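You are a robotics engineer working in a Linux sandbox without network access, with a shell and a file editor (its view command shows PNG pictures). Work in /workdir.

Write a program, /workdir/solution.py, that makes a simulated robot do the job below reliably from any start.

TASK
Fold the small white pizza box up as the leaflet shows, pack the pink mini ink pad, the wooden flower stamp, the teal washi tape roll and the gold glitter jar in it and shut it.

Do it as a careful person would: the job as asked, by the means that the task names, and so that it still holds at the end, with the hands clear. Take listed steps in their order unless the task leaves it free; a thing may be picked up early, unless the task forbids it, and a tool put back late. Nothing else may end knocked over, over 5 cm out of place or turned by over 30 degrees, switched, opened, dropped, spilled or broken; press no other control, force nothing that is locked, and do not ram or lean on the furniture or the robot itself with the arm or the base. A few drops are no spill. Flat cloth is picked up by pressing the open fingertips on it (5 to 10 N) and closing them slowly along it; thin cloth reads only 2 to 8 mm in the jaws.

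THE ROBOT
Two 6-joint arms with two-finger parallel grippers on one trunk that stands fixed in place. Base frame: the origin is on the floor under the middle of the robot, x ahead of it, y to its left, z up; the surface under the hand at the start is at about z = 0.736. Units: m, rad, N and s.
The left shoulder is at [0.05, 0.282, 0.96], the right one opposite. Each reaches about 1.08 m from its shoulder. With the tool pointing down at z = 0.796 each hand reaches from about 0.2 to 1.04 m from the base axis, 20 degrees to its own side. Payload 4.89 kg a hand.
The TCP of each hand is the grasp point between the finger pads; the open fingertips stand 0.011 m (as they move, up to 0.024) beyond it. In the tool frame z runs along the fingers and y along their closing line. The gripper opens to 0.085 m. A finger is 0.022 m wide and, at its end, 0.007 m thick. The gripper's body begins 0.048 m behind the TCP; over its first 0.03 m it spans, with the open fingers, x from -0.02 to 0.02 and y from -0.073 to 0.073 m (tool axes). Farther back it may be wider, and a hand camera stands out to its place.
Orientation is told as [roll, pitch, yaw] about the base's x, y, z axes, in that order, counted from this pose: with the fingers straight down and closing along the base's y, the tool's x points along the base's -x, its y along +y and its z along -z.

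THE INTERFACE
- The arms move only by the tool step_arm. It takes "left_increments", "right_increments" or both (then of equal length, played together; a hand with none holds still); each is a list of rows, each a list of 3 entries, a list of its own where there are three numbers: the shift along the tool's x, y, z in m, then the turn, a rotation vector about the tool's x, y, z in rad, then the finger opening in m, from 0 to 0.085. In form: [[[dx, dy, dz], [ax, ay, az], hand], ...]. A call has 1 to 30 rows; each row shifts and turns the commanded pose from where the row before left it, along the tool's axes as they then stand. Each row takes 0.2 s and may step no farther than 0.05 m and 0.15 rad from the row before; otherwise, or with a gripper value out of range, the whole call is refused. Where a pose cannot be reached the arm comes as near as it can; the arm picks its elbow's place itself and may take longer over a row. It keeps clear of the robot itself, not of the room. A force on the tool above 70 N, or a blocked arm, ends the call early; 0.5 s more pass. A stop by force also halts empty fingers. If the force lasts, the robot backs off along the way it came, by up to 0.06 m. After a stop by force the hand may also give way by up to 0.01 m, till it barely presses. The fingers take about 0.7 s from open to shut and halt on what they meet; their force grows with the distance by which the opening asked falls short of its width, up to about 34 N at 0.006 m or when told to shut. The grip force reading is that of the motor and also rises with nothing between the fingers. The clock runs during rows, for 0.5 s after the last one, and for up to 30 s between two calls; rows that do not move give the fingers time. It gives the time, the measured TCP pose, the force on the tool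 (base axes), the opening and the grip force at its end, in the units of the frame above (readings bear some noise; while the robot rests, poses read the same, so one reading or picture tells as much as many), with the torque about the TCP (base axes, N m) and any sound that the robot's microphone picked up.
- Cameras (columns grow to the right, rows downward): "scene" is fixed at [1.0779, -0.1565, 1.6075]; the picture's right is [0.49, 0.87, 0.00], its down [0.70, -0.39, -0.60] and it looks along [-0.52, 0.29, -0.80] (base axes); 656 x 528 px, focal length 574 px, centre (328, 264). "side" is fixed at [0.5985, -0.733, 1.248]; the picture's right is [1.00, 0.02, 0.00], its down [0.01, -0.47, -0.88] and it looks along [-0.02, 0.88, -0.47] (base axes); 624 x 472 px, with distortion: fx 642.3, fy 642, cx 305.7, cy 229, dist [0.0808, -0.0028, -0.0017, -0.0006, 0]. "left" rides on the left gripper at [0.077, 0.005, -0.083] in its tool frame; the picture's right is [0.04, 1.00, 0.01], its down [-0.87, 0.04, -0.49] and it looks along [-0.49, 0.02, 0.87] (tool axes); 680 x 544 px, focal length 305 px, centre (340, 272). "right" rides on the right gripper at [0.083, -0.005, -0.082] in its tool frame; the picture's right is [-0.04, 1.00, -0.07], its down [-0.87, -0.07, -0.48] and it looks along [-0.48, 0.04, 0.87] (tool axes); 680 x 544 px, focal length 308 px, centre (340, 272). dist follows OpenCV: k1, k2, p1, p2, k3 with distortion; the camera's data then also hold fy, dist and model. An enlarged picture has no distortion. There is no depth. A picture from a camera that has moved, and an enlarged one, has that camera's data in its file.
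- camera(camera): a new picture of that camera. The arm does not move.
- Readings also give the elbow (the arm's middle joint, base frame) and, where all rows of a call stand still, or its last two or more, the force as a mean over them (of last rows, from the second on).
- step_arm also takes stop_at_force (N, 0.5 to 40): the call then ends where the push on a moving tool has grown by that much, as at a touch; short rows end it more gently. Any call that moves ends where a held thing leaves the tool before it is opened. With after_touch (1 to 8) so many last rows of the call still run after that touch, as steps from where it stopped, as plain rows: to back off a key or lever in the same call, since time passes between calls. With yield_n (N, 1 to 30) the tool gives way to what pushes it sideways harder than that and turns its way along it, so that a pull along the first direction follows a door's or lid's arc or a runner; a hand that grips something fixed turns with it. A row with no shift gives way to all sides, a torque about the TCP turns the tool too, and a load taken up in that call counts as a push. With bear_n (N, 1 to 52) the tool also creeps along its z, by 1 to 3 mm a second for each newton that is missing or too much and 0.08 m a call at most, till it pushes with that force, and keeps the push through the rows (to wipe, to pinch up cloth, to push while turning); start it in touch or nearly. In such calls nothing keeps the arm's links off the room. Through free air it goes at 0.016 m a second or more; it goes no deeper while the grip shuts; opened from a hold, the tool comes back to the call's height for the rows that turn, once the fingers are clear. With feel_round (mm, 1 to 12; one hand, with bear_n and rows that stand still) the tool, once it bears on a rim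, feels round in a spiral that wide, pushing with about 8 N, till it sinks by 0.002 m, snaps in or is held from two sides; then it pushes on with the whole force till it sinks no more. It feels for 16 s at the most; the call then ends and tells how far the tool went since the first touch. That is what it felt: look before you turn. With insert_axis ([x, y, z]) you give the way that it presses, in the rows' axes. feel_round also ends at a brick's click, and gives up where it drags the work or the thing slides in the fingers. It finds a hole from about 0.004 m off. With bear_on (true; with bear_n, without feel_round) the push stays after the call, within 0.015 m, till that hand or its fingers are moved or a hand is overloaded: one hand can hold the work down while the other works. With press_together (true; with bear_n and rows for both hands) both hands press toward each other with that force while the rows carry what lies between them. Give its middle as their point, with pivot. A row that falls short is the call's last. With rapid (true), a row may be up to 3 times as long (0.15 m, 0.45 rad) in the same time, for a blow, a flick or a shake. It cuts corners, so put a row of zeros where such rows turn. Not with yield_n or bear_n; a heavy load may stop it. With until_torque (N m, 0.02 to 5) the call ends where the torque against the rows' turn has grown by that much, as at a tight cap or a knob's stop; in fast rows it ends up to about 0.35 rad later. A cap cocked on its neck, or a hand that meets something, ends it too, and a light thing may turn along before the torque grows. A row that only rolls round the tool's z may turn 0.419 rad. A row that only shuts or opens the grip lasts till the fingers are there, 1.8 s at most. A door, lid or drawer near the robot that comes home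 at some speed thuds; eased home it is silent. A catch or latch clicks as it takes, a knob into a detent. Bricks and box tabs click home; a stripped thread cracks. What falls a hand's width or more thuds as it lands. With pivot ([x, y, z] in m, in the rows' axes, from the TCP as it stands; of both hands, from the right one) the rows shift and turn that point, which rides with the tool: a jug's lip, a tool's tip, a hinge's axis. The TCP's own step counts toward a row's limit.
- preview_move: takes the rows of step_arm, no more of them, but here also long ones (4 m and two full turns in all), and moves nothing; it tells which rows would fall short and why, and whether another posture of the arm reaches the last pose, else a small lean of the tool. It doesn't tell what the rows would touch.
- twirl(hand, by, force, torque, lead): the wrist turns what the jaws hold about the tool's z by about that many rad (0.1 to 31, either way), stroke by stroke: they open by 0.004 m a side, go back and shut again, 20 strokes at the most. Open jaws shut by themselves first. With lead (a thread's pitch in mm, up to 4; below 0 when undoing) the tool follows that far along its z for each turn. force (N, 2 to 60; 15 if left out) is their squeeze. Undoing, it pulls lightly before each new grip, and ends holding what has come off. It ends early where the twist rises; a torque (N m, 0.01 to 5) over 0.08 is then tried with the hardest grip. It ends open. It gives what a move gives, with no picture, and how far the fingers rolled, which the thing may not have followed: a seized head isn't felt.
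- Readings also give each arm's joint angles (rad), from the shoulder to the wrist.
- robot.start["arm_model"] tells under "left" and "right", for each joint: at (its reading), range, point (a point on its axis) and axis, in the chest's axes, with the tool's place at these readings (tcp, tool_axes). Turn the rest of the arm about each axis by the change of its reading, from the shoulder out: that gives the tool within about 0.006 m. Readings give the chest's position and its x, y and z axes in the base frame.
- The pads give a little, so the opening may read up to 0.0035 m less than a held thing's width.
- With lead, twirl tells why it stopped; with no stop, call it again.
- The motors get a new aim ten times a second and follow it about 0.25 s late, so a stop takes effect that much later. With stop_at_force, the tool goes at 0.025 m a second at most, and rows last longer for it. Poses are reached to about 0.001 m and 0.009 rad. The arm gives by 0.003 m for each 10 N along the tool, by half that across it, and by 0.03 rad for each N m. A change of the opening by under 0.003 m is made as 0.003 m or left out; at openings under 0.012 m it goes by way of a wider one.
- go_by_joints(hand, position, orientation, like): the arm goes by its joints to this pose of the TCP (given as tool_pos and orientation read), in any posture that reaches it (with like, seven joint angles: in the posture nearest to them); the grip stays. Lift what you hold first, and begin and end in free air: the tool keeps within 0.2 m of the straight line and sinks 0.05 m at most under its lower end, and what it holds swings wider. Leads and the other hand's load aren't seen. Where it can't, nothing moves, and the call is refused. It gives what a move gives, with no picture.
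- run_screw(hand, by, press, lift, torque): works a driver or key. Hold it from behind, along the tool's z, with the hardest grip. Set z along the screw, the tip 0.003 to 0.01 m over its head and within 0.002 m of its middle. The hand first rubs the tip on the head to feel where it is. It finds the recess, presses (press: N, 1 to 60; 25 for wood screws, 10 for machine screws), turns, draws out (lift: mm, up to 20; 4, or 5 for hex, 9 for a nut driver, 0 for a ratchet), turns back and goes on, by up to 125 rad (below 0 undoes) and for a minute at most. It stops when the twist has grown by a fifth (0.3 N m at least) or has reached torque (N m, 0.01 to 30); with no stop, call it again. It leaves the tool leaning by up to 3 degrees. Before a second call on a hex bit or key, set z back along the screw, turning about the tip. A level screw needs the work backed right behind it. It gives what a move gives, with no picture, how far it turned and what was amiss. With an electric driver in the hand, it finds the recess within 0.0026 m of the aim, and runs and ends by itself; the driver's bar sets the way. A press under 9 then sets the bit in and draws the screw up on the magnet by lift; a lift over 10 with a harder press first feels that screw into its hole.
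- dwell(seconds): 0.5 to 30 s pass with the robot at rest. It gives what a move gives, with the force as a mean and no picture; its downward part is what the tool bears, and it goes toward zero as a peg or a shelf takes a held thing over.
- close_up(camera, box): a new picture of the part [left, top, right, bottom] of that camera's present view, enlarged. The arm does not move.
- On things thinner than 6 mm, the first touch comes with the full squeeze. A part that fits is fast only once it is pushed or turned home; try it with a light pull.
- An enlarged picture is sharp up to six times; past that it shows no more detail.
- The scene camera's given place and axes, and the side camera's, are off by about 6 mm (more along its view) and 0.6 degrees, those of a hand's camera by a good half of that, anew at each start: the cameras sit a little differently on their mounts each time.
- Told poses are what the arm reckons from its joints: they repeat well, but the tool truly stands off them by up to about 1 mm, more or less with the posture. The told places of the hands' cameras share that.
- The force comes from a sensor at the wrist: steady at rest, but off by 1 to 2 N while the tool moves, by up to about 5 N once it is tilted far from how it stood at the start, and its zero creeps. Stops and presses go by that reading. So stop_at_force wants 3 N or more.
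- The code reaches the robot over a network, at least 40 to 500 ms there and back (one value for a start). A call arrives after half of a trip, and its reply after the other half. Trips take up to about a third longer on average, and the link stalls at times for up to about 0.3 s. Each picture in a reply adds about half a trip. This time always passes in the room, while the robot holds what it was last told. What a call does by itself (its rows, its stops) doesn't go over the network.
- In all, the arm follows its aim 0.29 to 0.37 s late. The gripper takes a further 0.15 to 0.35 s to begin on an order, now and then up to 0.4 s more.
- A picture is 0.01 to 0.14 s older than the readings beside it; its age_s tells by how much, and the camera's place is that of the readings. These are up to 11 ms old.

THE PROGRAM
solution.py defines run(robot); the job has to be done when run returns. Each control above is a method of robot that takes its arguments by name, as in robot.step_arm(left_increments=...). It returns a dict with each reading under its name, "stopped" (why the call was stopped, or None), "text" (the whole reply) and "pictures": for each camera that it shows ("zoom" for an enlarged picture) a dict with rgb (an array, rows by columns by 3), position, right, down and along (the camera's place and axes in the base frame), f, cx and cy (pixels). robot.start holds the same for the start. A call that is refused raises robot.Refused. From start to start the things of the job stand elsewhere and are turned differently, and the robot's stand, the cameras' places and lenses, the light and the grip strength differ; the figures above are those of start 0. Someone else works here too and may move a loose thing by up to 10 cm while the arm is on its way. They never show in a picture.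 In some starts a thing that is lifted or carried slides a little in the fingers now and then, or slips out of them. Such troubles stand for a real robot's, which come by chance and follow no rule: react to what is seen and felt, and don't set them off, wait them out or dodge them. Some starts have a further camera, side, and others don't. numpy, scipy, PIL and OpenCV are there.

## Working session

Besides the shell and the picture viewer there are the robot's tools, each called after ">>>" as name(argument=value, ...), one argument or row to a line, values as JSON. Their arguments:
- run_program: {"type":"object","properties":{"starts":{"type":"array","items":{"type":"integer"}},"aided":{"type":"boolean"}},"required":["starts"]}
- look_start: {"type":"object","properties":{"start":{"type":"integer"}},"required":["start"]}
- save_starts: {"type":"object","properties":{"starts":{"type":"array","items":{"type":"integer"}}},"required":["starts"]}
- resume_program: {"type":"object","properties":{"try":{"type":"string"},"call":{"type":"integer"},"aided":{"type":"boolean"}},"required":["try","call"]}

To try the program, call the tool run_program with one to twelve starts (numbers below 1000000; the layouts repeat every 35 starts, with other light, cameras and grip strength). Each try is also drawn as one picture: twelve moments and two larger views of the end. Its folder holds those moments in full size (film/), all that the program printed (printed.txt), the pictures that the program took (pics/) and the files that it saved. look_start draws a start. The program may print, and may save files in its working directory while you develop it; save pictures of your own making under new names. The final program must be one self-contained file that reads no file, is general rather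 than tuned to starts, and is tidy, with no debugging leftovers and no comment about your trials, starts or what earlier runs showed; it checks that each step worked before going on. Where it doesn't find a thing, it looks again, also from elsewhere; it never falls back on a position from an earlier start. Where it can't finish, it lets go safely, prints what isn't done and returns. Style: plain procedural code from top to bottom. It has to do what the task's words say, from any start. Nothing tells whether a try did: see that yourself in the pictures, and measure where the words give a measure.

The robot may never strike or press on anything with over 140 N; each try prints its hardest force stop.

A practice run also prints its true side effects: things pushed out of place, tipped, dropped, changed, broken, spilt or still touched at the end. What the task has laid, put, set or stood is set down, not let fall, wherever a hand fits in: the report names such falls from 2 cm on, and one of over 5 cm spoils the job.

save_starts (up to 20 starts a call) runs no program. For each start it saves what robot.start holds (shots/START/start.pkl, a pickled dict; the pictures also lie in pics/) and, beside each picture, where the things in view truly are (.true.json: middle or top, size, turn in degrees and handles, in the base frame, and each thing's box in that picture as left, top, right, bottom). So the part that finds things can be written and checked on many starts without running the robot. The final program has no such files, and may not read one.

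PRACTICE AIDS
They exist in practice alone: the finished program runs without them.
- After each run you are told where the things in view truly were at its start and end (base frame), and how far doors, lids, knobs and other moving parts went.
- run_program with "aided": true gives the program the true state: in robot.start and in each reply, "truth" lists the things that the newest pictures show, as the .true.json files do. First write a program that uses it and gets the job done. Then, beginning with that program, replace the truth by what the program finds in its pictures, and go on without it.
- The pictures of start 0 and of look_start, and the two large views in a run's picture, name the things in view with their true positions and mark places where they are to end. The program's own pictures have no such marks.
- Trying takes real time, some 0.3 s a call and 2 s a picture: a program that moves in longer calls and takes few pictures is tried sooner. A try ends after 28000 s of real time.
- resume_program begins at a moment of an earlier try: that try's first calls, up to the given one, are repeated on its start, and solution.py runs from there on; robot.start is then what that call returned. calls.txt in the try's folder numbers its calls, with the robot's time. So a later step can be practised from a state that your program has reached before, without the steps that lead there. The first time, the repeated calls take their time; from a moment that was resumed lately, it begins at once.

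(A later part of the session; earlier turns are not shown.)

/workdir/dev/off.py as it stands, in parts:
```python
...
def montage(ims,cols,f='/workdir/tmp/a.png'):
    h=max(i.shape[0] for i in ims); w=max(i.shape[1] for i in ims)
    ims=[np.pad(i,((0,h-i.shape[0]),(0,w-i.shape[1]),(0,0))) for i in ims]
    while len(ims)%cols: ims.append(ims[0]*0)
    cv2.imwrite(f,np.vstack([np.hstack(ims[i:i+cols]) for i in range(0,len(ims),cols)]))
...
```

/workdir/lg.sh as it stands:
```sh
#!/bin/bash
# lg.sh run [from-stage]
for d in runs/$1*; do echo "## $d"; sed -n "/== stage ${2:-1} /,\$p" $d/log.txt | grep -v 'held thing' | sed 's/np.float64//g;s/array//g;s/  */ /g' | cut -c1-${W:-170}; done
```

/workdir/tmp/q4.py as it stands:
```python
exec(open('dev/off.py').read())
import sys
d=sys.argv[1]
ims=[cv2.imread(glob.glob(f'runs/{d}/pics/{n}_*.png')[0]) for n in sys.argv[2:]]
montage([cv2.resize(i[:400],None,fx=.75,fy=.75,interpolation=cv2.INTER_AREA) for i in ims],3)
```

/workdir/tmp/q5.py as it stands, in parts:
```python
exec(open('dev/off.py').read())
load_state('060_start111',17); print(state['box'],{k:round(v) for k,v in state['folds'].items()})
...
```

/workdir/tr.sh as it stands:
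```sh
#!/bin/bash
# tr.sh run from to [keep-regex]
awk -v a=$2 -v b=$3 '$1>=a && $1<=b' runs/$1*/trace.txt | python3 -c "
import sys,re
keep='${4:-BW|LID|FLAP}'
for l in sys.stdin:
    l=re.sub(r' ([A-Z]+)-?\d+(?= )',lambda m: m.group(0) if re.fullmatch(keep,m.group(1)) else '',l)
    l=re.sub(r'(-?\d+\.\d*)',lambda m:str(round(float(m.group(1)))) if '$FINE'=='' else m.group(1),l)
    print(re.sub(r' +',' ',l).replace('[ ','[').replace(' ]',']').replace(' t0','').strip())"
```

```bash
cd /workdir && W=120 ./lg.sh 060_start120 1 | grep -v "best_pose\|spot 62\|footing" | sed 's/|.*true/|/' | cut -c1-110; FINE=1 ./tr.sh 060_start114 315 358 RW | cut -c1-140 | grep -v "^[0-9]* true"
```

```text
## runs/060_start120
[0 0s] == stage 1 find_blank () [ 0. 0. 740. -90.]
[12 11s] search_box (([669.6, 179.7, 731. , 35.3]), (0.8553048439340712))
[23 42s] == stage 2 turn_blank () [668.6 177.5 732.3 35.3]
[32 70s] search_box (([649.2, 154.7, 732.3, -11.3]), (0.9511489273912462))
[32 70s] look d [23.4 6.3 9.7] q0.95 | [-0.3 0.3 0.7] y-11 t0
[41 97s] look d [0.9 7.8 0.9] q0.96 | [-0.1 -0.5 0.7] y-63 t0
[51 116s] look d [0.7 1.4 0.2] q0.96 | [-0.1 -0.3 0.7] y-82 t0
[51 116s] == stage 3 fold_panel (('side', 1), 1, (76.5, [605.3 178.9 732.3 -81.8]
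[67 151s] look d [0.3 3.4 0.1] q0.97 RS=-0 | [-0.8 -0.5 0.7] y-81 t0
[83 186s] look d [0.1 0.1 0.1] q0.97 RS=-0 | [-0.5 0.3 0.7] y-81 t0
[100 222s] look d [0.5 4.8 0.5] q0.97 RS=26 | [-0.7 -0.1 0.7] y-81 t0
[114 270s] look d [0.8 0.9 0.5] q0.95 RS=84 | [-0.8 0.1 0.7] y-80 t0
[114 270s] == stage 4 fold_panel (('side', -1), -1, (-76. [607.1 188.2 732.3 -80.5]
[130 304s] look d [ 2.1 -4.4 -0.4] q0.95 LS=25 | [-0.2 -0.1 0.7] y-81 t0
[144 350s] look d [ 0.6 -0.4 -0.2] q0.91 LS=85 | [-0.5 0.4 0.7] y-81 t0
[144 350s] == stage 5 fold_ears (-1,) [609.7 183.5 732.3 -81.2]
[165 401s] look d [ 0.1 -0.1 0. ] q0.95 LS=86 LFE=81 LBE=80 | [0.4 0.1 0.7] y-81 
[165 401s] == stage 6 fold_ears (1,) [609.8 183.4 732.3 -81.2]
[186 453s] look d [ 0.3 -0.1 0. ] q0.97 RS=85 RFE=81 RBE=80 | [-0.7 0.1 0.7] y-81
[186 453s] == stage 7 make_room_for ('front', ['floor', 'fro [610.1 183.3 732.3 -81.1]
[196 478s] look d [-0.3 1.1 -0.1] q0.95 | [-0.6 0.3 0.7] y-82 t0
[196 478s] == stage 8 fold_front () [641.8 216.3 732.3 -82.1]
[212 511s] look d [ 5.4 0.7 -0.3] q0.90 IW=22 | [-1.1 -1.1 0.7] y-82 t0
[240 574s] >> ['heard: click, click']
[246 582s] look d [ 1.3 0.1 -0.4] q0.95 LS=87 RS=89 LBE=81 RBE=82 | LS88 RS88 LBE80 RBE81 LFE90 RFE90 FW89 WT8
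[246 582s] == stage 9 make_room_for ('lid', ['back', 'lid', [648.5 217.2 732.3 -82.8]
[256 607s] look d [ 0.4 0. -0.2] q0.96 | [-0.1 -1.9 0.7] y-82 t0
[256 607s] == stage 10 fold_back_wall () [592.9 193.2 732.3 -82.2]
[279 679s] look d [ 1. 0.5 -0.1] q0.94 FLOOR=41 | [-0.7 -0.6 1.1] y-82 
[279 679s] == stage 11 fold_panel (('wing', 1), 1, (72.35, [593.9 193.7 732.3 -82.3]
[295 716s] look d [-0.1 0.2 0. ] q0.88 RW=-0 | [-0.5 -0.5 1.1] y-82 t41
[311 752s] look d [0.9 4.3 0.2] q0.88 RW=29 | [-0.2 -0.5 1.1] y-82 t41
[325 797s] look d [ 0.2 -0.1 0. ] q0.88 RW=93 | [-0.3 -0.7 1.1] y-82 t4
[325 797s] == stage 12 fold_panel (('wing', -1), -1, (-72. [594.9 198. 732.3 -82. ]
[341 834s] look d [ 1.5 -5. -0.2] q0.86 LW=27 | [-0.4 -1.1 1.1] y-
[355 878s] look d [ 0.3 0.1 -0. ] q0.86 LW=97 | [-0.4 -1.5 1.1] y-
[355 878s] == stage 13 fold_panel ('flap', -1, (-15, 273.7 [596.7 193.1 732.3 -82.2]
[370 911s] look d [-1.4 -0.4 0.2] q0.84 FLAP=27 | [ 0.4 -0.2 1.1]
[384 942s] look d [-0.2 -0.1 0. ] q0.83 FLAP=55 | [0.3 0. 1.1] y-
[384 942s] == stage 14 make_room_for ('packing', ['floor', (' [595.1 192.5 732.3 -82.1]
[384 942s] == stage 15 tip_back () [595.1 192.5 732.3 -82.1]
[392 959s] look d [-0.7 -0.8 0.1] q0.80 | [-0.3 -0.4 0.7] y-82 t0
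[392 959s] == stage 16 pack_things () [594.5 191.7 732.3 -82. ]
[406 975s] spot 400 g93/1 t88/3 i84/2 s88/3
[411 1006s] look d [ 0.2 -0.1 0.1] q0.75 | [-0.5 -0.6 0.7] y-
[417 1025s] spot 150 t90/1 i85/2 s87/2 g95/1
[417 1025s] pack glitter jar [ 8. 50. 35.4]
[431 1065s] look d [-0.1 0.1 -0.1] q0.75 | [-0.4 -0.5 0.7] y-
[437 1084s] spot 150 t91/1 i88/2 s84/2
[437 1084s] pack tape roll [ 7.8 60. 47.2]
[452 1128s] look d [ 0.1 0.1 -0.1] q0.76 | [-0.2 -0.6 0.7] y-
[457 1147s] spot 150 i89/1 s87/2
[457 1147s] pack ink pad [ 7.7 80. 54.5]
[471 1190s] search_box (([594.8, 191.8, 732.3, -82. ]), (0.7154009436855832))
[471 1190s] look d [ 0.1 -0. 0.1] q0.72 | [-0.3 -0.8 0.7] y-8
[477 1215s] spot 150 s88/2
[477 1215s] pack stamp [ 7.7 10. 33. ]
[488 1245s] search_box (([595. , 191.6, 732.3, -81.9]), (0.7271319123684068))
[488 1245s] look d [ 0.2 -0.3 0.2] q0.73 | [-0.6 -0.9 0.7] y-
[493 1270s] spot 150 s88/1
[493 1270s] pack stamp [ 7.8 30. 33. ]
[508 1311s] look d [-0.4 -0. -0.1] q0.72 | [-0.5 -0.5 0.7] y-
[508 1311s] == stage 17 shut_box () [594.6 191.6 732.3 -82. ]
[532 1375s] lid_height 41.5
[542 1400s] lid_height 41.5
315 l[-21.7 195.2 79.9] F[1. -1.4 0.9] g70.5 true [-0.5 -1.2 1.2] y-82 t41
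316 l[-19.5 195.4 13.4] F[1. -1.3 0.7] g70.5 true [-0.5 -1.2 1.2] y-82 t41
317 l[-19.4 195.9 7.4] F[3.8 -2.4 19.] g71.5 true [-0.5 -1.2 1.2] y-82 t41
318 l[-19.3 196. 7.] F[4.7 -3.4 24.3] g72.5 true [-0.5 -1.2 1.2] y-82 t41
319 r[91.7 195.8 81.8] F[0.3 -0.2 0.3] g40.5 o25 true [-0.5 -1.2 1.2] y-82 t41
320 r[89.7 195.5 11.1] F[0.4 0.2 0.3] g40.5 o25 true [-0.5 -1.2 1.2] y-82 t41
321 r[87.9 195.7 4.6] F[0.5 0. 0.4] g40.5 o25 true [-0.5 -1.2 1.2] y-82 t41
322 r[73.9 196.1 6.2] F[1.9 0.1 2.9] g40.8 o25 true [-0.5 -1.2 1.2] y-82 t41
323 r[67.4 196.3 5.9] F[2.3 1. 3.8] g40.8 o25 true [-0.5 -1.2 1.2] y-82 t41
324 r[54.5 195.5 28.1] F[0.4 0.8 0.3] g40.5 o25 true [-0.5 -1.2 1.2] y-82 t41
325 r[93.4 195.4 59.2] F[0.4 -0.1 0.1] g40.5 o24 true [-0.5 -1.2 1.2] y-82 t41
326 l[-20.2 194.6 83.2] F[0.6 -1.2 0.2] g69.3 r[93.4 196.3 94.1] F[-0.1 0.1 0.8] g40.5 true [-0.5 -1.2 1.2] y-82 t41
327 l[-87.3 185.7 180.] F[1.1 -1.4 0.4] g85.3 r[85.3 184.5 175.1] F[1.1 1.8 1.8] g85.3 true [-0.5 -1.2 1.2] y-82 t41
331 l[-22.9 195.4 80.2] F[1.1 -1.4 0.7] g70.5 true [-0.2 -0.8 1.2] y-82 t41
332 l[-20.4 195.4 13.4] F[1. -1.1 1.] g70.5 true [-0.2 -0.8 1.2] y-82 t41
333 l[-20.2 196.1 7.6] F[3.2 -2.6 16.9] g71.2 true [-0.2 -0.8 1.2] y-82 t41
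334 l[-20.2 196.2 6.8] F[4.5 -3.8 26.7] g72.7 true [-0.2 -0.8 1.2] y-82 t41
335 r[92.4 194.3 82.1] F[-0.2 0.3 0.7] g40.0 o27 true [-0.2 -0.8 1.2] y-82 t41
336 r[89.9 195.4 10.2] F[0.4 0.3 0.4] g40.0 o27 true [-0.2 -0.8 1.2] y-82 t41
337 r[88.8 195.5 4.1] F[0.2 0.1 0.9] g40.0 o27 true [-0.2 -0.8 1.2] y-82 t41
338 r[74.5 195.8 6.3] F[2.7 0.1 4.9] g40.5 o27 true [-0.2 -0.8 1.2] y-82 t41
339 r[67.7 196.2 6.1] F[2.4 -0.2 4.6] g40.5 o27 true [-0.2 -0.8 1.2] y-82 t41
340 r[54.5 196.5 27.1] F[0.1 -0.1 0.9] g40.0 o28 true [-0.2 -0.8 1.2] y-82 t41
341 r[94. 196.5 57.9] F[0.1 0.2 0.4] g40.0 o27 true [-0.2 -0.8 1.2] y-82 t41
342 l[-20.9 195.1 82.9] F[0.7 -1.4 0.2] g69.3 r[93.7 196.9 92.1] F[0.7 0.7 -0.2] g40.0 true [-0.2 -0.8 1.2] y-82 t41
343 l[-87.8 185.4 180.6] F[1.1 -1.2 0.6] g85.3 r[85.3 184.6 174.8] F[0.1 1.1 1.4] g85.3 true [-0.2 -0.8 1.2] y-82 t41
347 l[-23. 194.7 79.8] F[1.1 -1.6 0.4] g70.5 true [-0.2 -0.9 1.2] y-82 t41
348 l[-20.6 195. 13.8] F[1.1 -1.4 0.9] g70.5 true [-0.2 -0.9 1.2] y-82 t41
349 l[-20.5 195.5 7.4] F[1.3 -3.7 16.9] g71.5 true [-0.2 -0.9 1.2] y-82 t41
350 l[-20.2 195.7 6.9] F[2.7 -4.8 26.3] g73.2 true [-0.2 -0.9 1.2] y-82 t41
351 r[91.9 195.5 82.] F[0.4 0. 1.2] g40.5 o27 true [-0.2 -0.9 1.2] y-82 t41
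352 r[90.7 196.2 10.3] F[0.5 -0.1 1.1] g40.5 o27 true [-0.2 -0.9 1.2] y-82 t41
353 r[88.5 196.4 3.6] F[0.5 -0.1 1.4] g40.5 o27 true [-0.2 -0.9 1.2] y-82 t41
354 r[79.7 196.6 3.] F[14.1 -1.1 1.3] g42.8 o26 true [-0.2 -0.9 1.2] y-82 t41
355 r[75.5 198. 3.1] F[21.3 0.8 1.8] g44.5 o26 true [-3.2 -0.5 1.2] y-82 t41
356 r[58.9 198.1 30.8] F[10.8 1.9 8.1] g42.5 o26 RW64 true [-3.2 -0.5 1.2] y-82 t41
357 r[92.9 196.1 57.5] F[0.8 0.4 0.5] g40.5 o26 RW30 true [-3.2 -0.5 1.2] y-82 t41
358 l[-20.7 194.3 63.5] F[1.3 -1.8 0.1] g70.0 r[93.3 195.6 85.2] F[0.6 0.1 0.2] g40.5 RW30 true [-3.2 -0.5 1.2] y-82 t41
```

```bash
cd /workdir && cat > tmp/q6.py <<'E'
exec(open('dev/off.py').read())
import sys
fs=sorted(glob.glob(f'runs/{sys.argv[1]}/pics/*_right.png'))[int(sys.argv[2]):int(sys.argv[3])]
print(len(glob.glob(f'runs/{sys.argv[1]}/pics/*_right.png')))
ims=[]
for f in fs:
    i=cv2.resize(cv2.imread(f)[:380],None,fx=.36,fy=.36,interpolation=cv2.INTER_AREA); cv2.putText(i,f.split('/')[-1][:3],(2,14),0,.5,(0,0,255),1); ims.append(i)
montage(ims,6)
E
python3 tmp/q6.py 059_start114 4 58
```

```text
65
```

View /workdir/tmp/a.png

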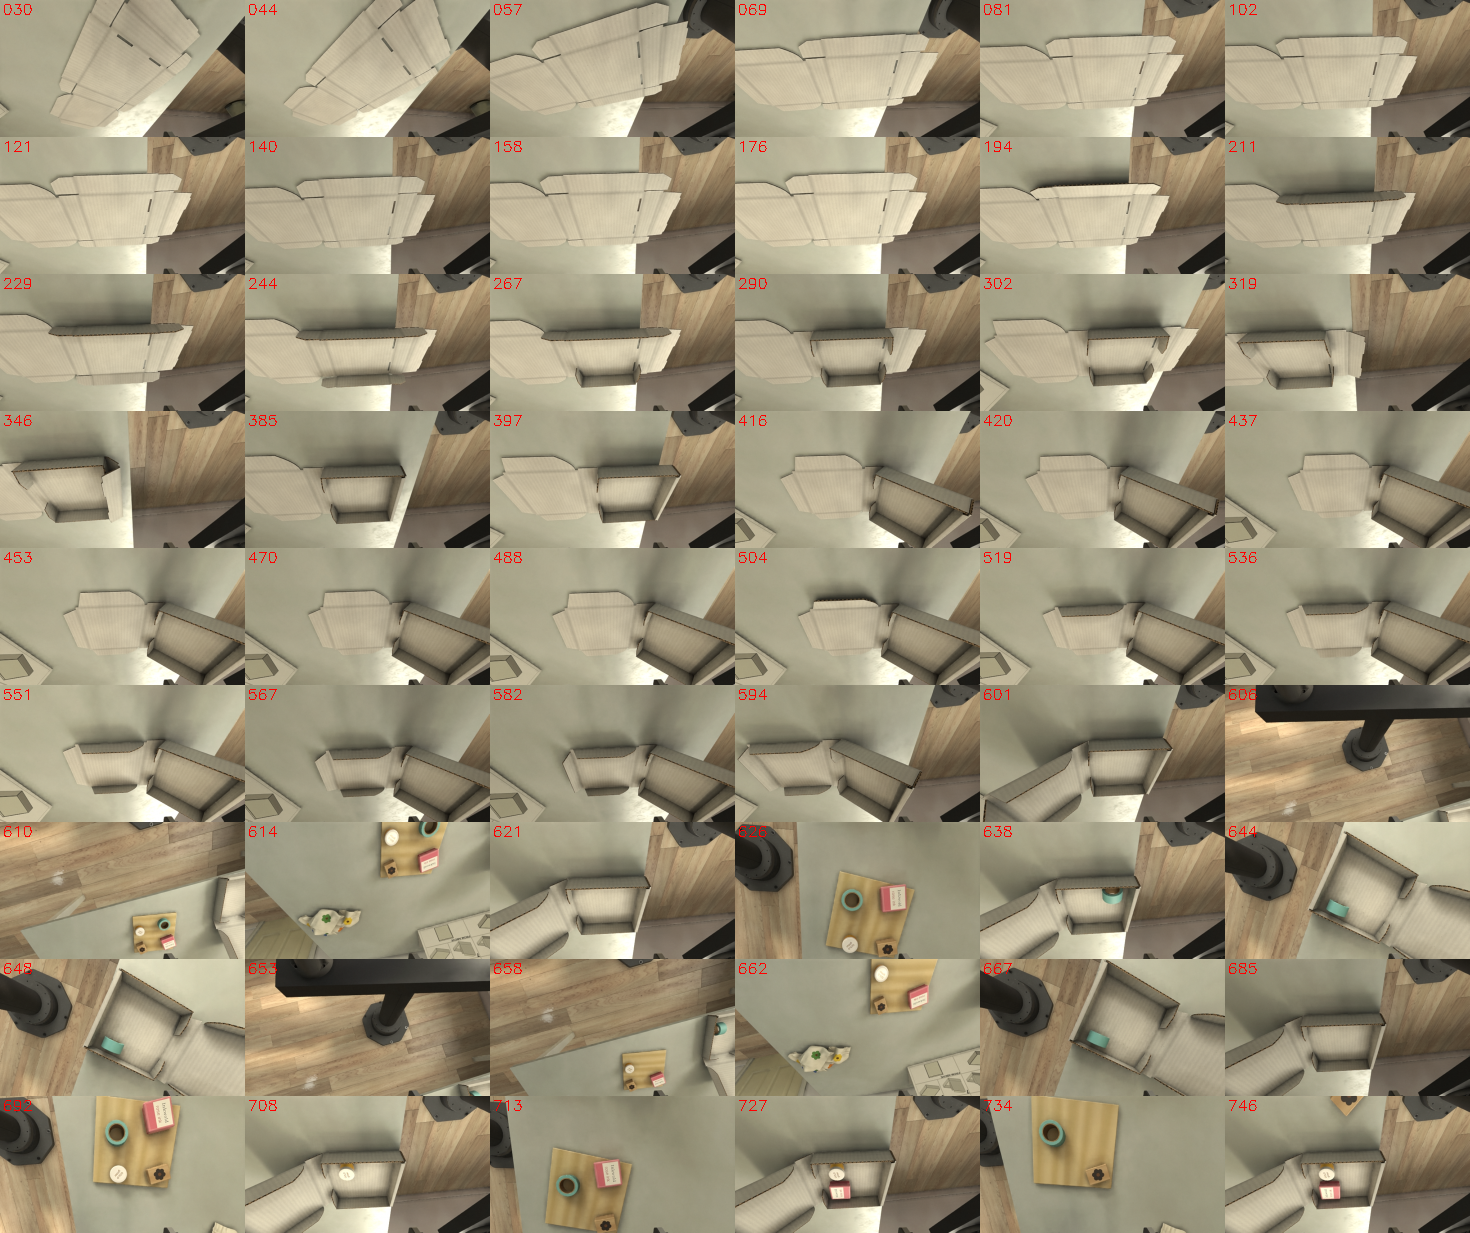

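```bash
cd /workdir
cat > tmp/q7.py <<'E'
import re,glob,numpy as np
rows=[]
for d in sorted(glob.glob('runs/05[178]_*')+glob.glob('runs/060_*')):
    L=[]
    for l in open(d+'/trace.txt'):
        m=re.match(r'(\d+) ([lr])\[([^\]]*)\] F\[([^\]]*)\] g([\d.]+) o(\d+).*true \[([^\]]*)\]',l)
        if m: L.append((int(m[1]),m[2],np.array(m[3].split(),float),np.array(m[4].split(),float),float(m[5]),np.array(m[7].split(),float)))
    for i in range(1,len(L)-3):
        a,b,c,e,f=L[i-1:i+4]
        if 38<b[4]<42 and b[2][2]<7 and 8<a[2][2]<14 and f[0]==b[0]+3:
            rows.append((d[5:],b[1],b[2][2]-3.47,b[2][2]-3.47-(b[5][2]-1.5),b[3][2]-a[3][2],np.linalg.norm(e[3][:2]-a[3][:2]),e[3][2]-a[3][2],np.linalg.norm(f[3]-a[3])))
print(len(rows))
for r in rows:
    if r[7]<5 or abs(r[6])>7: print(r[0],r[1],np.round(r[2:],1))
for h in 'lr':
    A=np.array([r[2:] for r in rows if r[1]==h and r[7]>=5]); print(h,len(A)); print(np.percentile(A,[0,10,50,90,100],axis=0).round(1))
E
python3 tmp/q7.py
```

```text
177
051_start38 r [ 1.5  0.4  2.5 16.3  1.7  0.7]
051_start62 l [1.4 1.3 1.9 2.1 8.1 0.6]
057_start86 l [ 1.3  0.3  2.3 14.4  1.8  0.3]
057_start89 l [1.4 0.5 1.9 3.5 8.9 0.4]
057_start89 r [ 1.1  0.2  0.4 20.1  0.6  2.8]
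058_start95 r [ 2.   1.   3.7 19.4  7.3 16.5]
060_start114 r [0.3 1.  0.2 1.  3.1 0.4]
060_start114 r [0.5 1.2 0.2 2.3 3.9 0.5]
060_start114 r [ 0.1  0.8 -0.1  1.6  3.9  0.9]
060_start114 r [1.1 1.4 0.1 2.1 3.5 0.6]
060_start114 r [0.6 0.9 0.5 2.1 4.2 0.7]
060_start120 r [ 0.4  1.2 -0.2  2.8  5.8  1. ]
060_start120 r [ 0.6  1.4 -0.1  3.9  5.3  1.1]
060_start120 r [0.4 0.8 0.8 2.3 4.2 0.8]
l 82
[[ 0.9 -0.3 -0.6 15.  -0.9  6.1]
 [ 1.1  0.5  0.5 17.7 -0.1 11.2]
 [ 1.4  1.2  2.  20.4  0.8 14.1]
 [ 1.7  2.   3.6 22.2  2.  16.2]
 [ 2.   2.4  5.4 24.2  3.3 18.6]]
r 82
[[ 0.   0.1 -0.6 14.5 -0.8  6.2]
 [ 0.6  0.4 -0.1 18.6  0.4 12.7]
 [ 1.3  0.9  2.1 20.   2.7 15.1]
 [ 1.8  1.5  3.5 21.4  5.7 16.8]
 [ 2.2  1.9  4.7 22.8  7.3 19.4]]
```

```bash
cd /workdir && python3 - <<'E'
import glob
c=[l.split() for l in open('runs/059_start114/calls.txt')]
cams=[int(x[0]) for x in c if x[-1]=='camera']
p=sorted(int(f.split('/')[-1][:3]) for f in glob.glob('runs/059_start114/pics/*.png') if '/000_' not in f)
m=dict(zip(p,cams)); a,b=m[319],m[385]; print(a,m[346],b)
T={int(x[0]):float(x[1]) for x in c if x[0].isdigit()}
print([(n,round(T[n]-T[n-1],1)) for n in range(a+1,b)])
E
FINE=1 ./tr.sh 060_start114 245 276 'FW|WT|IW' | cut -c1-130 | sed 's/ y-82//'; python3 tmp/q4.py 059_start114 318 319 345 346
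```

```text
274 300 337
[(275, 3.7), (276, 3.5), (277, 2.5), (278, 1.6), (279, 3.5), (280, 3.7), (281, 4.4), (282, 5.2), (283, 2.0), (284, 1.6), (285, 1.8), (286, 2.0), (287, 2.2), (288, 2.0), (289, 1.7), (290, 1.6), (291, 1.7), (292, 2.0), (293, 1.6), (294, 2.2), (295, 1.8), (296, 1.4), (297, 3.2), (298, 1.4), (299, 0.3), (300, 0.6), (301, 3.5), (302, 3.4), (303, 2.6), (304, 1.6), (305, 2.7), (306, 2.4), (307, 3.2), (308, 1.6), (309, 1.6), (310, 1.6), (311, 1.6), (312, 1.4), (313, 1.6), (314, 2.2), (315, 1.9), (316, 1.8), (317, 1.6), (318, 1.7), (319, 2.0), (320, 1.6), (321, 1.8), (322, 2.0), (323, 2.6), (324, 1.2), (325, 2.4), (326, 1.6), (327, 3.0), (328, 1.9), (329, 2.0), (330, 2.2), (331, 1.2), (332, 3.1), (333, 3.0), (334, 1.3), (335, 1.4), (336, 0.4)]
245 l[-0.9 39.9 86.7] F[1. -1.5 0.4] g0.0 true [-0.2 -1.1 0.8]
246 l[4.8 40.2 13.7] F[1.2 -1.3 0.3] g0.0 true [-0.2 -1.1 0.8]
247 l[4.9 40.7 7.8] F[1.5 -4.8 22.9] g0.0 true [-0.2 -1.1 0.8]
248 l[5. 40.8 7.7] F[1.6 -8. 34.7] g0.0 true [-0.2 -1.1 0.8]
249 r[-0.4 -182.2 83.7] F[0. 0. 0.2] g0.0 o36 IW28 true [-0.2 -1.1 0.8]
250 r[-0.4 -181.8 5.4] F[0.2 -0.2 0.2] g0.0 o36 IW28 true [-0.2 -1.1 0.8]
251 r[-0.9 -140.6 25.8] F[-0.6 -4. 2.2] g0.0 o34 FW2 WT11 IW77 true [-0.1 -0.2 0.8]
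252 r[-0.4 -67.6 52.1] F[-0.8 -1.5 2.5] g0.0 o34 FW79 WT10 IW80 true [-1.1 -0. 0.8]
253 r[-0.4 -73.8 52.7] F[-1.2 -0.3 2.8] g12.7 o34 FW80 WT10 IW81 true [-1.1 -0. 0.8]
254 r[-0.2 -77.2 53.5] F[-0.5 -0.9 2.2] g19.5 o34 FW80 WT10 IW79 true [-1.1 -0. 0.8]
255 r[-0.2 -81.6 53.2] F[0.3 -0.3 2.8] g27.5 o34 FW80 WT10 IW80 true [-1.1 -0. 0.8]
256 r[-0.4 -72. 45.2] F[-1. -0.6 3.7] g28.0 o34 FW90 WT9 IW77 true [-1.1 -0. 0.8]
257 r[-0.6 -72.1 36.9] F[0.1 -0.9 5.7] g31.2 o34 FW91 WT11 IW90 true [-1.1 -0. 0.8]
258 r[-0.6 -71.8 30.] F[-0.2 0.4 6.1] g28.5 o34 FW91 WT11 IW108 true [-1.1 -0. 0.8]
259 r[-0.5 -71.5 26.6] F[-0.5 1.2 4.7] g26.0 o34 FW90 WT11 IW119 true [-1.1 -0. 0.8]
260 r[-0.2 -69.9 24.3] F[-0.9 2.9 2.] g24.8 o6 FW90 WT8 IW126 true [-1.1 -0. 0.8]
261 l[4.5 42.8 8.2] F[0.7 -3.9 4.6] g0.0 r[-0.2 -70.8 23.2] F[-0.7 3.4 1.7] g24.8 FW90 WT8 IW127 true [-1.1 -0. 0.8]
262 l[4.5 43.2 8.1] F[0.7 -3. 4.6] g0.0 r[0.1 -71.3 23.1] F[-0.8 3.8 2.5] g24.8 FW89 WT7 IW127 true [-1.1 -0. 0.8]
263 l[4.4 43.6 8.3] F[1.5 -2.1 2.8] g0.0 r[0.1 -72.5 23.7] F[0.4 0.5 3.4] g22.7 FW90 WT8 IW129 true [-1.2 -1. 0.8]
264 l[4. 44. 7.5] F[3. -2.2 36.] g0.0 r[-0.1 -72.8 22.7] F[0.1 1.2 4.] g22.7 FW90 WT8 IW131 true [-1.2 -1. 0.8]
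265 r[-0. -72.9 21.8] F[-0.7 3.6 5.5] g21.3 o36 FW90 WT12 IW131 true [-1.2 -1. 0.8]
266 r[0. -73.6 21.5] F[-0.4 6.7 6.5] g20.5 o37 FW90 WT15 IW131 true [-1.2 -1. 0.8]
267 r[-0.2 -73.7 13.7] F[0.3 2.7 6.9] g25.3 o36 FW91 WT20 IW131 true [-1.2 -1. 0.8]
268 r[-0.4 -76.8 12.5] F[-0.5 5.7 3.3] g13.5 o37 FW91 WT42 IW127 true [-1.2 -1. 0.8]
269 l[-84.8 30.2 69.] F[1.3 -1.5 0.4] g0.0 FW91 WT58 IW122 true [-1.1 -0. 1.8]
270 l[-86. 30.4 69.8] F[1.2 -1.6 0.4] g0.0 FW91 WT58 IW121 true [-1.1 -0. 1.8]
271 l[-49.4 -76.7 70.4] F[1.1 -1.3 0.6] g0.0 FW91 WT58 IW121 true [-0.1 -0.2 1.8]
272 l[-49.3 -76.9 55.4] F[1.3 -1.2 0.4] g0.0 FW91 WT59 IW121 true [-1.1 -0. 1.8]
273 l[-49.3 -76.7 49.8] F[2.7 -7.5 27.6] g0.0 FW91 WT60 IW119 true [-0.1 -0.2 0.8]
274 r[0.1 -78.4 10.9] F[-0.3 -0.6 0.2] g12.0 o22 FW91 WT79 IW100 true [-0.1 -0.2 0.8]
275 l[-49.3 -76.4 75.2] F[1.2 -1.8 0.] g0.0 FW89 WT79 IW100 true [-0.1 -0.2 0.8]
276 r[0. -78.2 10.8] F[-0.1 -0.9 -0.1] g40.0 FW89 WT79 IW100 true [-0.1 -0.2 0.8]
```

View /workdir/tmp/a.png

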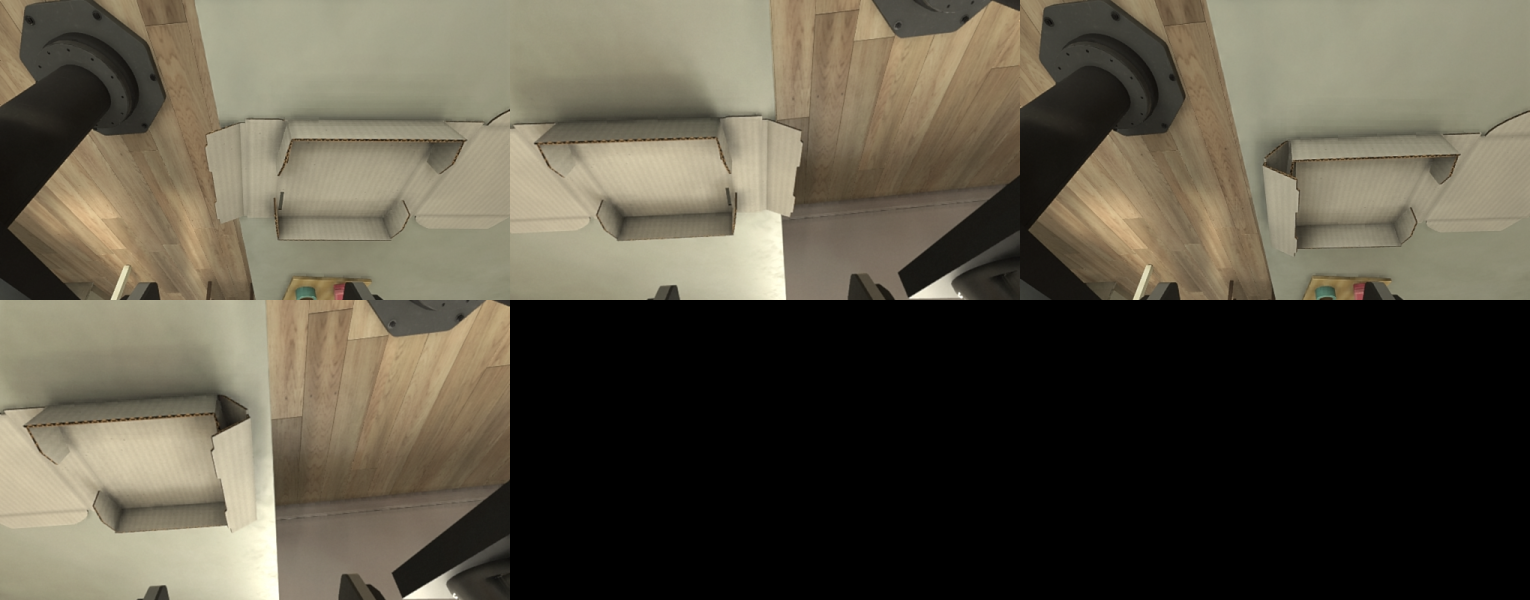

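```bash
cd /workdir && grep '^\[26[0-4]' runs/060_start114/log.txt | cut -c1-100; cat > solution.py <<'E'
def run(robot):
    print([l for l in robot.start['text'].split('\n') if not any(k in l for k in ('joint','elbow','chest','torque'))])
    raise SystemExit
E
```

```text
[260 686s] >> ['stopped in row 3 (right hand): the held thing left the tool; the commanded pose is n
[261 688s] >> ['stopped in row 5 (right hand): the held thing left the tool; the commanded pose is n
[262 690s] >> ['stopped in row 5 (right hand): the held thing left the tool; the commanded pose is n
[263 692s] >> ['stopped in row 5 (right hand): the held thing left the tool; the commanded pose is n
```

>>> resume_program(
  try="059_start114",
  call=296,
)

```text
start 114: the program ran to its end; ended at 769 s after 0 calls; force stops 1, the hardest at 70 N; side effects: kit box is still touched; kit box front is still touched; kit box inner is still touched; picture: runs/062_start114/film.png
truly, at the start (base frame, m): small white pizza box middle [0.734, 0.166, 0.75], turned -11.0 degrees; pink mini ink pad middle [0.797, -0.05, 0.769], turned -68.0 degrees; small white pizza box inside top [0.735, 0.168, 0.752], turned -11.0 degrees; wooden flower stamp middle [0.818, -0.159, 0.769], turned 25.0 degrees; teal washi tape roll middle [0.714, -0.077, 0.768], turned 16.0 degrees; gold glitter jar middle [0.735, -0.171, 0.771], turned -123.0 degrees; small white pizza box left side middle [0.64, 0.184, 0.75], turned to 0.0 degrees (shut 90.0, open 0.0); small white pizza box left back ear middle [0.66, 0.283, 0.75], turned to 0.0 degrees (shut 90.0, open 0.0); small white pizza box left front ear middle [0.62, 0.084, 0.75], turned to -0.0 degrees (shut 90.0, open 0.0); small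 white pizza box left lid wing middle [0.688, 0.379, 0.75], turned to 0.0 degrees (shut 90.0, open 0.0); small white pizza box back wall middle [0.754, 0.265, 0.75], turned to -0.0 degrees (shut 90.0, open 0.0); small goods board middle [0.762, -0.107, 0.753], turned -87.0 degrees; small white pizza box front wall middle [0.715, 0.066, 0.75], turned to -0.0 degrees (shut 90.0, open 0.0); small white pizza box lid middle [0.772, 0.359, 0.75], turned to 0.0 degrees (shut 90.0, open 0.0); small white pizza box wall top middle [0.71, 0.044, 0.75], turned to 0.0 degrees (shut 90.0, open 0.0); small white pizza box inner wall middle [0.706, 0.022, 0.75], turned to 0.0 degrees (shut 90.0, open 0.0)
truly, at the end (base frame, m): small white pizza box middle [0.668, 0.249, 0.75], turned -82.0 degrees; pink mini ink pad middle [0.797, -0.05, 0.769], turned -68.0 degrees; small white pizza box inside top [0.67, 0.249, 0.752], turned -82.0 degrees; wooden flower stamp middle [0.818, -0.159, 0.769], turned 25.0 degrees; teal washi tape roll middle [0.714, -0.077, 0.768], turned 16.0 degrees; gold glitter jar middle [0.735, -0.171, 0.771], turned -123.0 degrees; small white pizza box wall top middle [0.59, 0.238, 0.792], turned to 39.0 degrees (shut 90.0, open 0.0); small white pizza box inner wall middle [0.597, 0.239, 0.776], turned to 125.6 degrees (shut 90.0, open 0.0); small white pizza box front wall middle [0.587, 0.238, 0.77], turned to 90.6 degrees (shut 90.0, open 0.0); small white pizza box left front ear middle [0.583, 0.292, 0.771], turned to 89.8 degrees (shut 90.0, open 0.0); small white pizza box right front ear middle [0.598, 0.185, 0.771], turned to 89.8 degrees (shut 90.0, open 0.0); small white pizza box left back ear middle [0.741, 0.316, 0.771], turned to 80.9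 degrees (shut 90.0, open 0.0); small white pizza box back wall middle [0.768, 0.263, 0.75], turned to 0.0 degrees (shut 90.0, open 0.0); small white pizza box right back ear middle [0.756, 0.205, 0.771], turned to 81.7 degrees (shut 90.0, open 0.0); small white pizza box left side middle [0.657, 0.326, 0.77], turned to 86.0 degrees (shut 90.0, open 0.0); small white pizza box right side middle [0.679, 0.172, 0.77], turned to 86.0 degrees (shut 90.0, open 0.0)
truly, parts that move: small white pizza box left side turns from 90 (shut) to 0 (open) degrees: 0 at the start, 0 to 143.8 on the way, 86 at the end; small white pizza box left back ear turns from 90 (shut) to 0 (open) degrees: 0 at the start, -22.3 to 153.6 on the way, 80.9 at the end; small white pizza box left front ear turns from 90 (shut) to 0 (open) degrees: -0 at the start, -22.3 to 153 on the way, 89.8 at the end; small white pizza box left lid wing turns from 90 (shut) to 0 (open) degrees: 0 at the start, 0 to 0.2 on the way, 0.2 at the end; small white pizza box back wall turns from 90 (shut) to 0 (open) degrees: -0 at the start, -0.1 to 0.1 on the way, 0 at the end; small white pizza box front wall turns from 90 (shut) to 0 (open) degrees: -0 at the start, -1.7 to 90.8 on the way, 90.6 at the end; small white pizza box lid turns from 90 (shut) to 0 (open) degrees: 0 at the start, 0 to 0.1 on the way, -0 at the end; small white pizza box wall top turns from 90 (shut) to 0 (open) degrees: 0 at the start, -0.9 to 39 on the way, 39 at the end
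['time: 768.9', 'left_tool_pos: [0.7083, 0.2614, 0.7787]', 'left_orientation: [0.007, -0.471, -1.442]', 'left_ft_force: [-1.2, -1.1, 3.1]', 'left_mean force: [-4.67, -0.01, 36.42]', 'left_grip_width: 0.0', 'left_grasp_force: 17.5', 'right_tool_pos: [0.5935, 0.2391, 0.787]', 'right_orientation: [-0.007, -0.003, 1.705]', 'right_ft_force: [-1.9, 0.4, 0.2]', 'right_mean force: [11.16, 4.02, 2.3]', 'right_grip_width: 0.0165', 'right_grasp_force: 27.4', 'stops so far: 1, the hardest at 70 N', 'stopped in row 3 (left hand): the force on the tool passed its limit at 70 N (the readings are from after the stop); the commanded pose is now the measured one']
```

>>> resume_program(
  try="059_start114",
  call=295,
)

```text
start 114: the program ran to its end; ended at 768 s after 0 calls; force stops 0; side effects: kit box is still touched; kit box inner is still touched; picture: runs/063_start114/film.png
truly, at the start (base frame, m): small white pizza box middle [0.734, 0.166, 0.75], turned -11.0 degrees; pink mini ink pad middle [0.797, -0.05, 0.769], turned -68.0 degrees; small white pizza box inside top [0.735, 0.168, 0.752], turned -11.0 degrees; wooden flower stamp middle [0.818, -0.159, 0.769], turned 25.0 degrees; teal washi tape roll middle [0.714, -0.077, 0.768], turned 16.0 degrees; gold glitter jar middle [0.735, -0.171, 0.771], turned -123.0 degrees; small white pizza box left side middle [0.64, 0.184, 0.75], turned to 0.0 degrees (shut 90.0, open 0.0); small white pizza box left back ear middle [0.66, 0.283, 0.75], turned to 0.0 degrees (shut 90.0, open 0.0); small white pizza box left front ear middle [0.62, 0.084, 0.75], turned to -0.0 degrees (shut 90.0, open 0.0); small white pizza box left lid wing middle [0.688, 0.379, 0.75], turned to 0.0 degrees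 (shut 90.0, open 0.0); small white pizza box back wall middle [0.754, 0.265, 0.75], turned to -0.0 degrees (shut 90.0, open 0.0); small goods board middle [0.762, -0.107, 0.753], turned -87.0 degrees; small white pizza box front wall middle [0.715, 0.066, 0.75], turned to -0.0 degrees (shut 90.0, open 0.0); small white pizza box lid middle [0.772, 0.359, 0.75], turned to 0.0 degrees (shut 90.0, open 0.0); small white pizza box wall top middle [0.71, 0.044, 0.75], turned to 0.0 degrees (shut 90.0, open 0.0); small white pizza box inner wall middle [0.706, 0.022, 0.75], turned to 0.0 degrees (shut 90.0, open 0.0)
truly, at the end (base frame, m): small white pizza box middle [0.668, 0.249, 0.75], turned -82.0 degrees; pink mini ink pad middle [0.797, -0.05, 0.769], turned -68.0 degrees; small white pizza box inside top [0.67, 0.249, 0.752], turned -82.0 degrees; wooden flower stamp middle [0.818, -0.159, 0.769], turned 25.0 degrees; teal washi tape roll middle [0.714, -0.077, 0.768], turned 16.0 degrees; gold glitter jar middle [0.735, -0.171, 0.771], turned -123.0 degrees; small white pizza box wall top middle [0.589, 0.238, 0.793], turned to 25.8 degrees (shut 90.0, open 0.0); small white pizza box inner wall middle [0.599, 0.24, 0.778], turned to 126.7 degrees (shut 90.0, open 0.0); small white pizza box front wall middle [0.587, 0.238, 0.77], turned to 90.6 degrees (shut 90.0, open 0.0); small white pizza box left front ear middle [0.583, 0.292, 0.772], turned to 89.9 degrees (shut 90.0, open 0.0); small white pizza box right front ear middle [0.598, 0.185, 0.772], turned to 89.9 degrees (shut 90.0, open 0.0); small white pizza box left back ear middle [0.741, 0.316, 0.771], turned to 80.9 degrees (shut 90.0, open 0.0); small white pizza box back wall middle [0.768,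 0.263, 0.75], turned to 0.0 degrees (shut 90.0, open 0.0); small white pizza box right back ear middle [0.756, 0.205, 0.771], turned to 81.7 degrees (shut 90.0, open 0.0); small white pizza box left side middle [0.657, 0.326, 0.77], turned to 85.5 degrees (shut 90.0, open 0.0); small white pizza box right side middle [0.679, 0.172, 0.77], turned to 85.5 degrees (shut 90.0, open 0.0)
truly, parts that move: small white pizza box left side turns from 90 (shut) to 0 (open) degrees: 0 at the start, 0 to 143.8 on the way, 85.5 at the end; small white pizza box left back ear turns from 90 (shut) to 0 (open) degrees: 0 at the start, -22.3 to 153.6 on the way, 80.9 at the end; small white pizza box left front ear turns from 90 (shut) to 0 (open) degrees: -0 at the start, -22.3 to 153 on the way, 89.9 at the end; small white pizza box left lid wing turns from 90 (shut) to 0 (open) degrees: 0 at the start, 0 to 0.2 on the way, 0.2 at the end; small white pizza box back wall turns from 90 (shut) to 0 (open) degrees: -0 at the start, -0.1 to 0.1 on the way, 0 at the end; small white pizza box front wall turns from 90 (shut) to 0 (open) degrees: -0 at the start, -1.7 to 90.8 on the way, 90.6 at the end; small white pizza box lid turns from 90 (shut) to 0 (open) degrees: 0 at the start, 0 to 0.1 on the way, -0 at the end; small white pizza box wall top turns from 90 (shut) to 0 (open) degrees: 0 at the start, -0.9 to 25.8 on the way, 25.8 at the end
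['time: 767.5', 'left_tool_pos: [0.7083, 0.2611, 0.7782]', 'left_orientation: [0.012, -0.473, -1.444]', 'left_ft_force: [-2.3, -0.4, 33.3]', 'left_grip_width: 0.0', 'left_grasp_force: 18.2', 'right_tool_pos: [0.5936, 0.2392, 0.7886]', 'right_orientation: [-0.016, 0.0, 1.703]', 'right_ft_force: [3.7, 0.3, 7.6]', 'right_grip_width: 0.0253', 'right_grasp_force: 2.4']
```

```bash
cd /workdir && for d in runs/05[178]_* runs/060_*; do echo -n "$(sed -n '/== stage 8 /,/== stage 9 /p' $d/log.txt | grep -c 'held thing') "; done; echo; cat dev/ed.py; grep -n "search_box\|see_which" src/*.py | cut -c1-140
```

```text
0 0 0 0 0 0 0 0 0 0 0 0 0 0 3 0 0 1 0 0 0 0 1 3 0 0 4 0 
import re,glob
def sub(a,b,count=1):
    hits=[f for f in sorted(glob.glob('/workdir/src/*.py')) if a in open(f).read()]
    n=sum(open(f).read().count(a) for f in hits)
    assert n==count or (count==0 and n), (n,a)
    for f in hits:
        s=open(f).read(); open(f,'w').write(s.replace(a,b))
def put(name,code=''):
    """replace a top-level function"""
    for f in sorted(glob.glob('/workdir/src/*.py')):
        s=open(f).read(); m=re.search(r'^def '+name+r'\(.*?(?=^\S|\Z)',s,re.S|re.M)
        if m: open(f,'w').write(s[:m.start()]+(code.strip('\n')+'\n\n\n' if code else '')+s[m.end():]); return
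    raise KeyError(name)
src/d_table.py:22:def search_box(views, names, yaws, guesses=(), height=False):
src/d_table.py:38:def see_which_way_rocked(views, firm):
src/d_table.py:54:            see_which_way_rocked(views, firm)
src/d_table.py:55:            pose, folds, match = search_box(views, firm, yaws, [state['box']])
src/d_table.py:58:            pose, folds, match = search_box(survey(), firm, yaws, [state['box']])
src/d_table.py:142:        pose = search_box(views, PANELS, np.arange(-270.0, 90.0, 3), height=True)[0]
```

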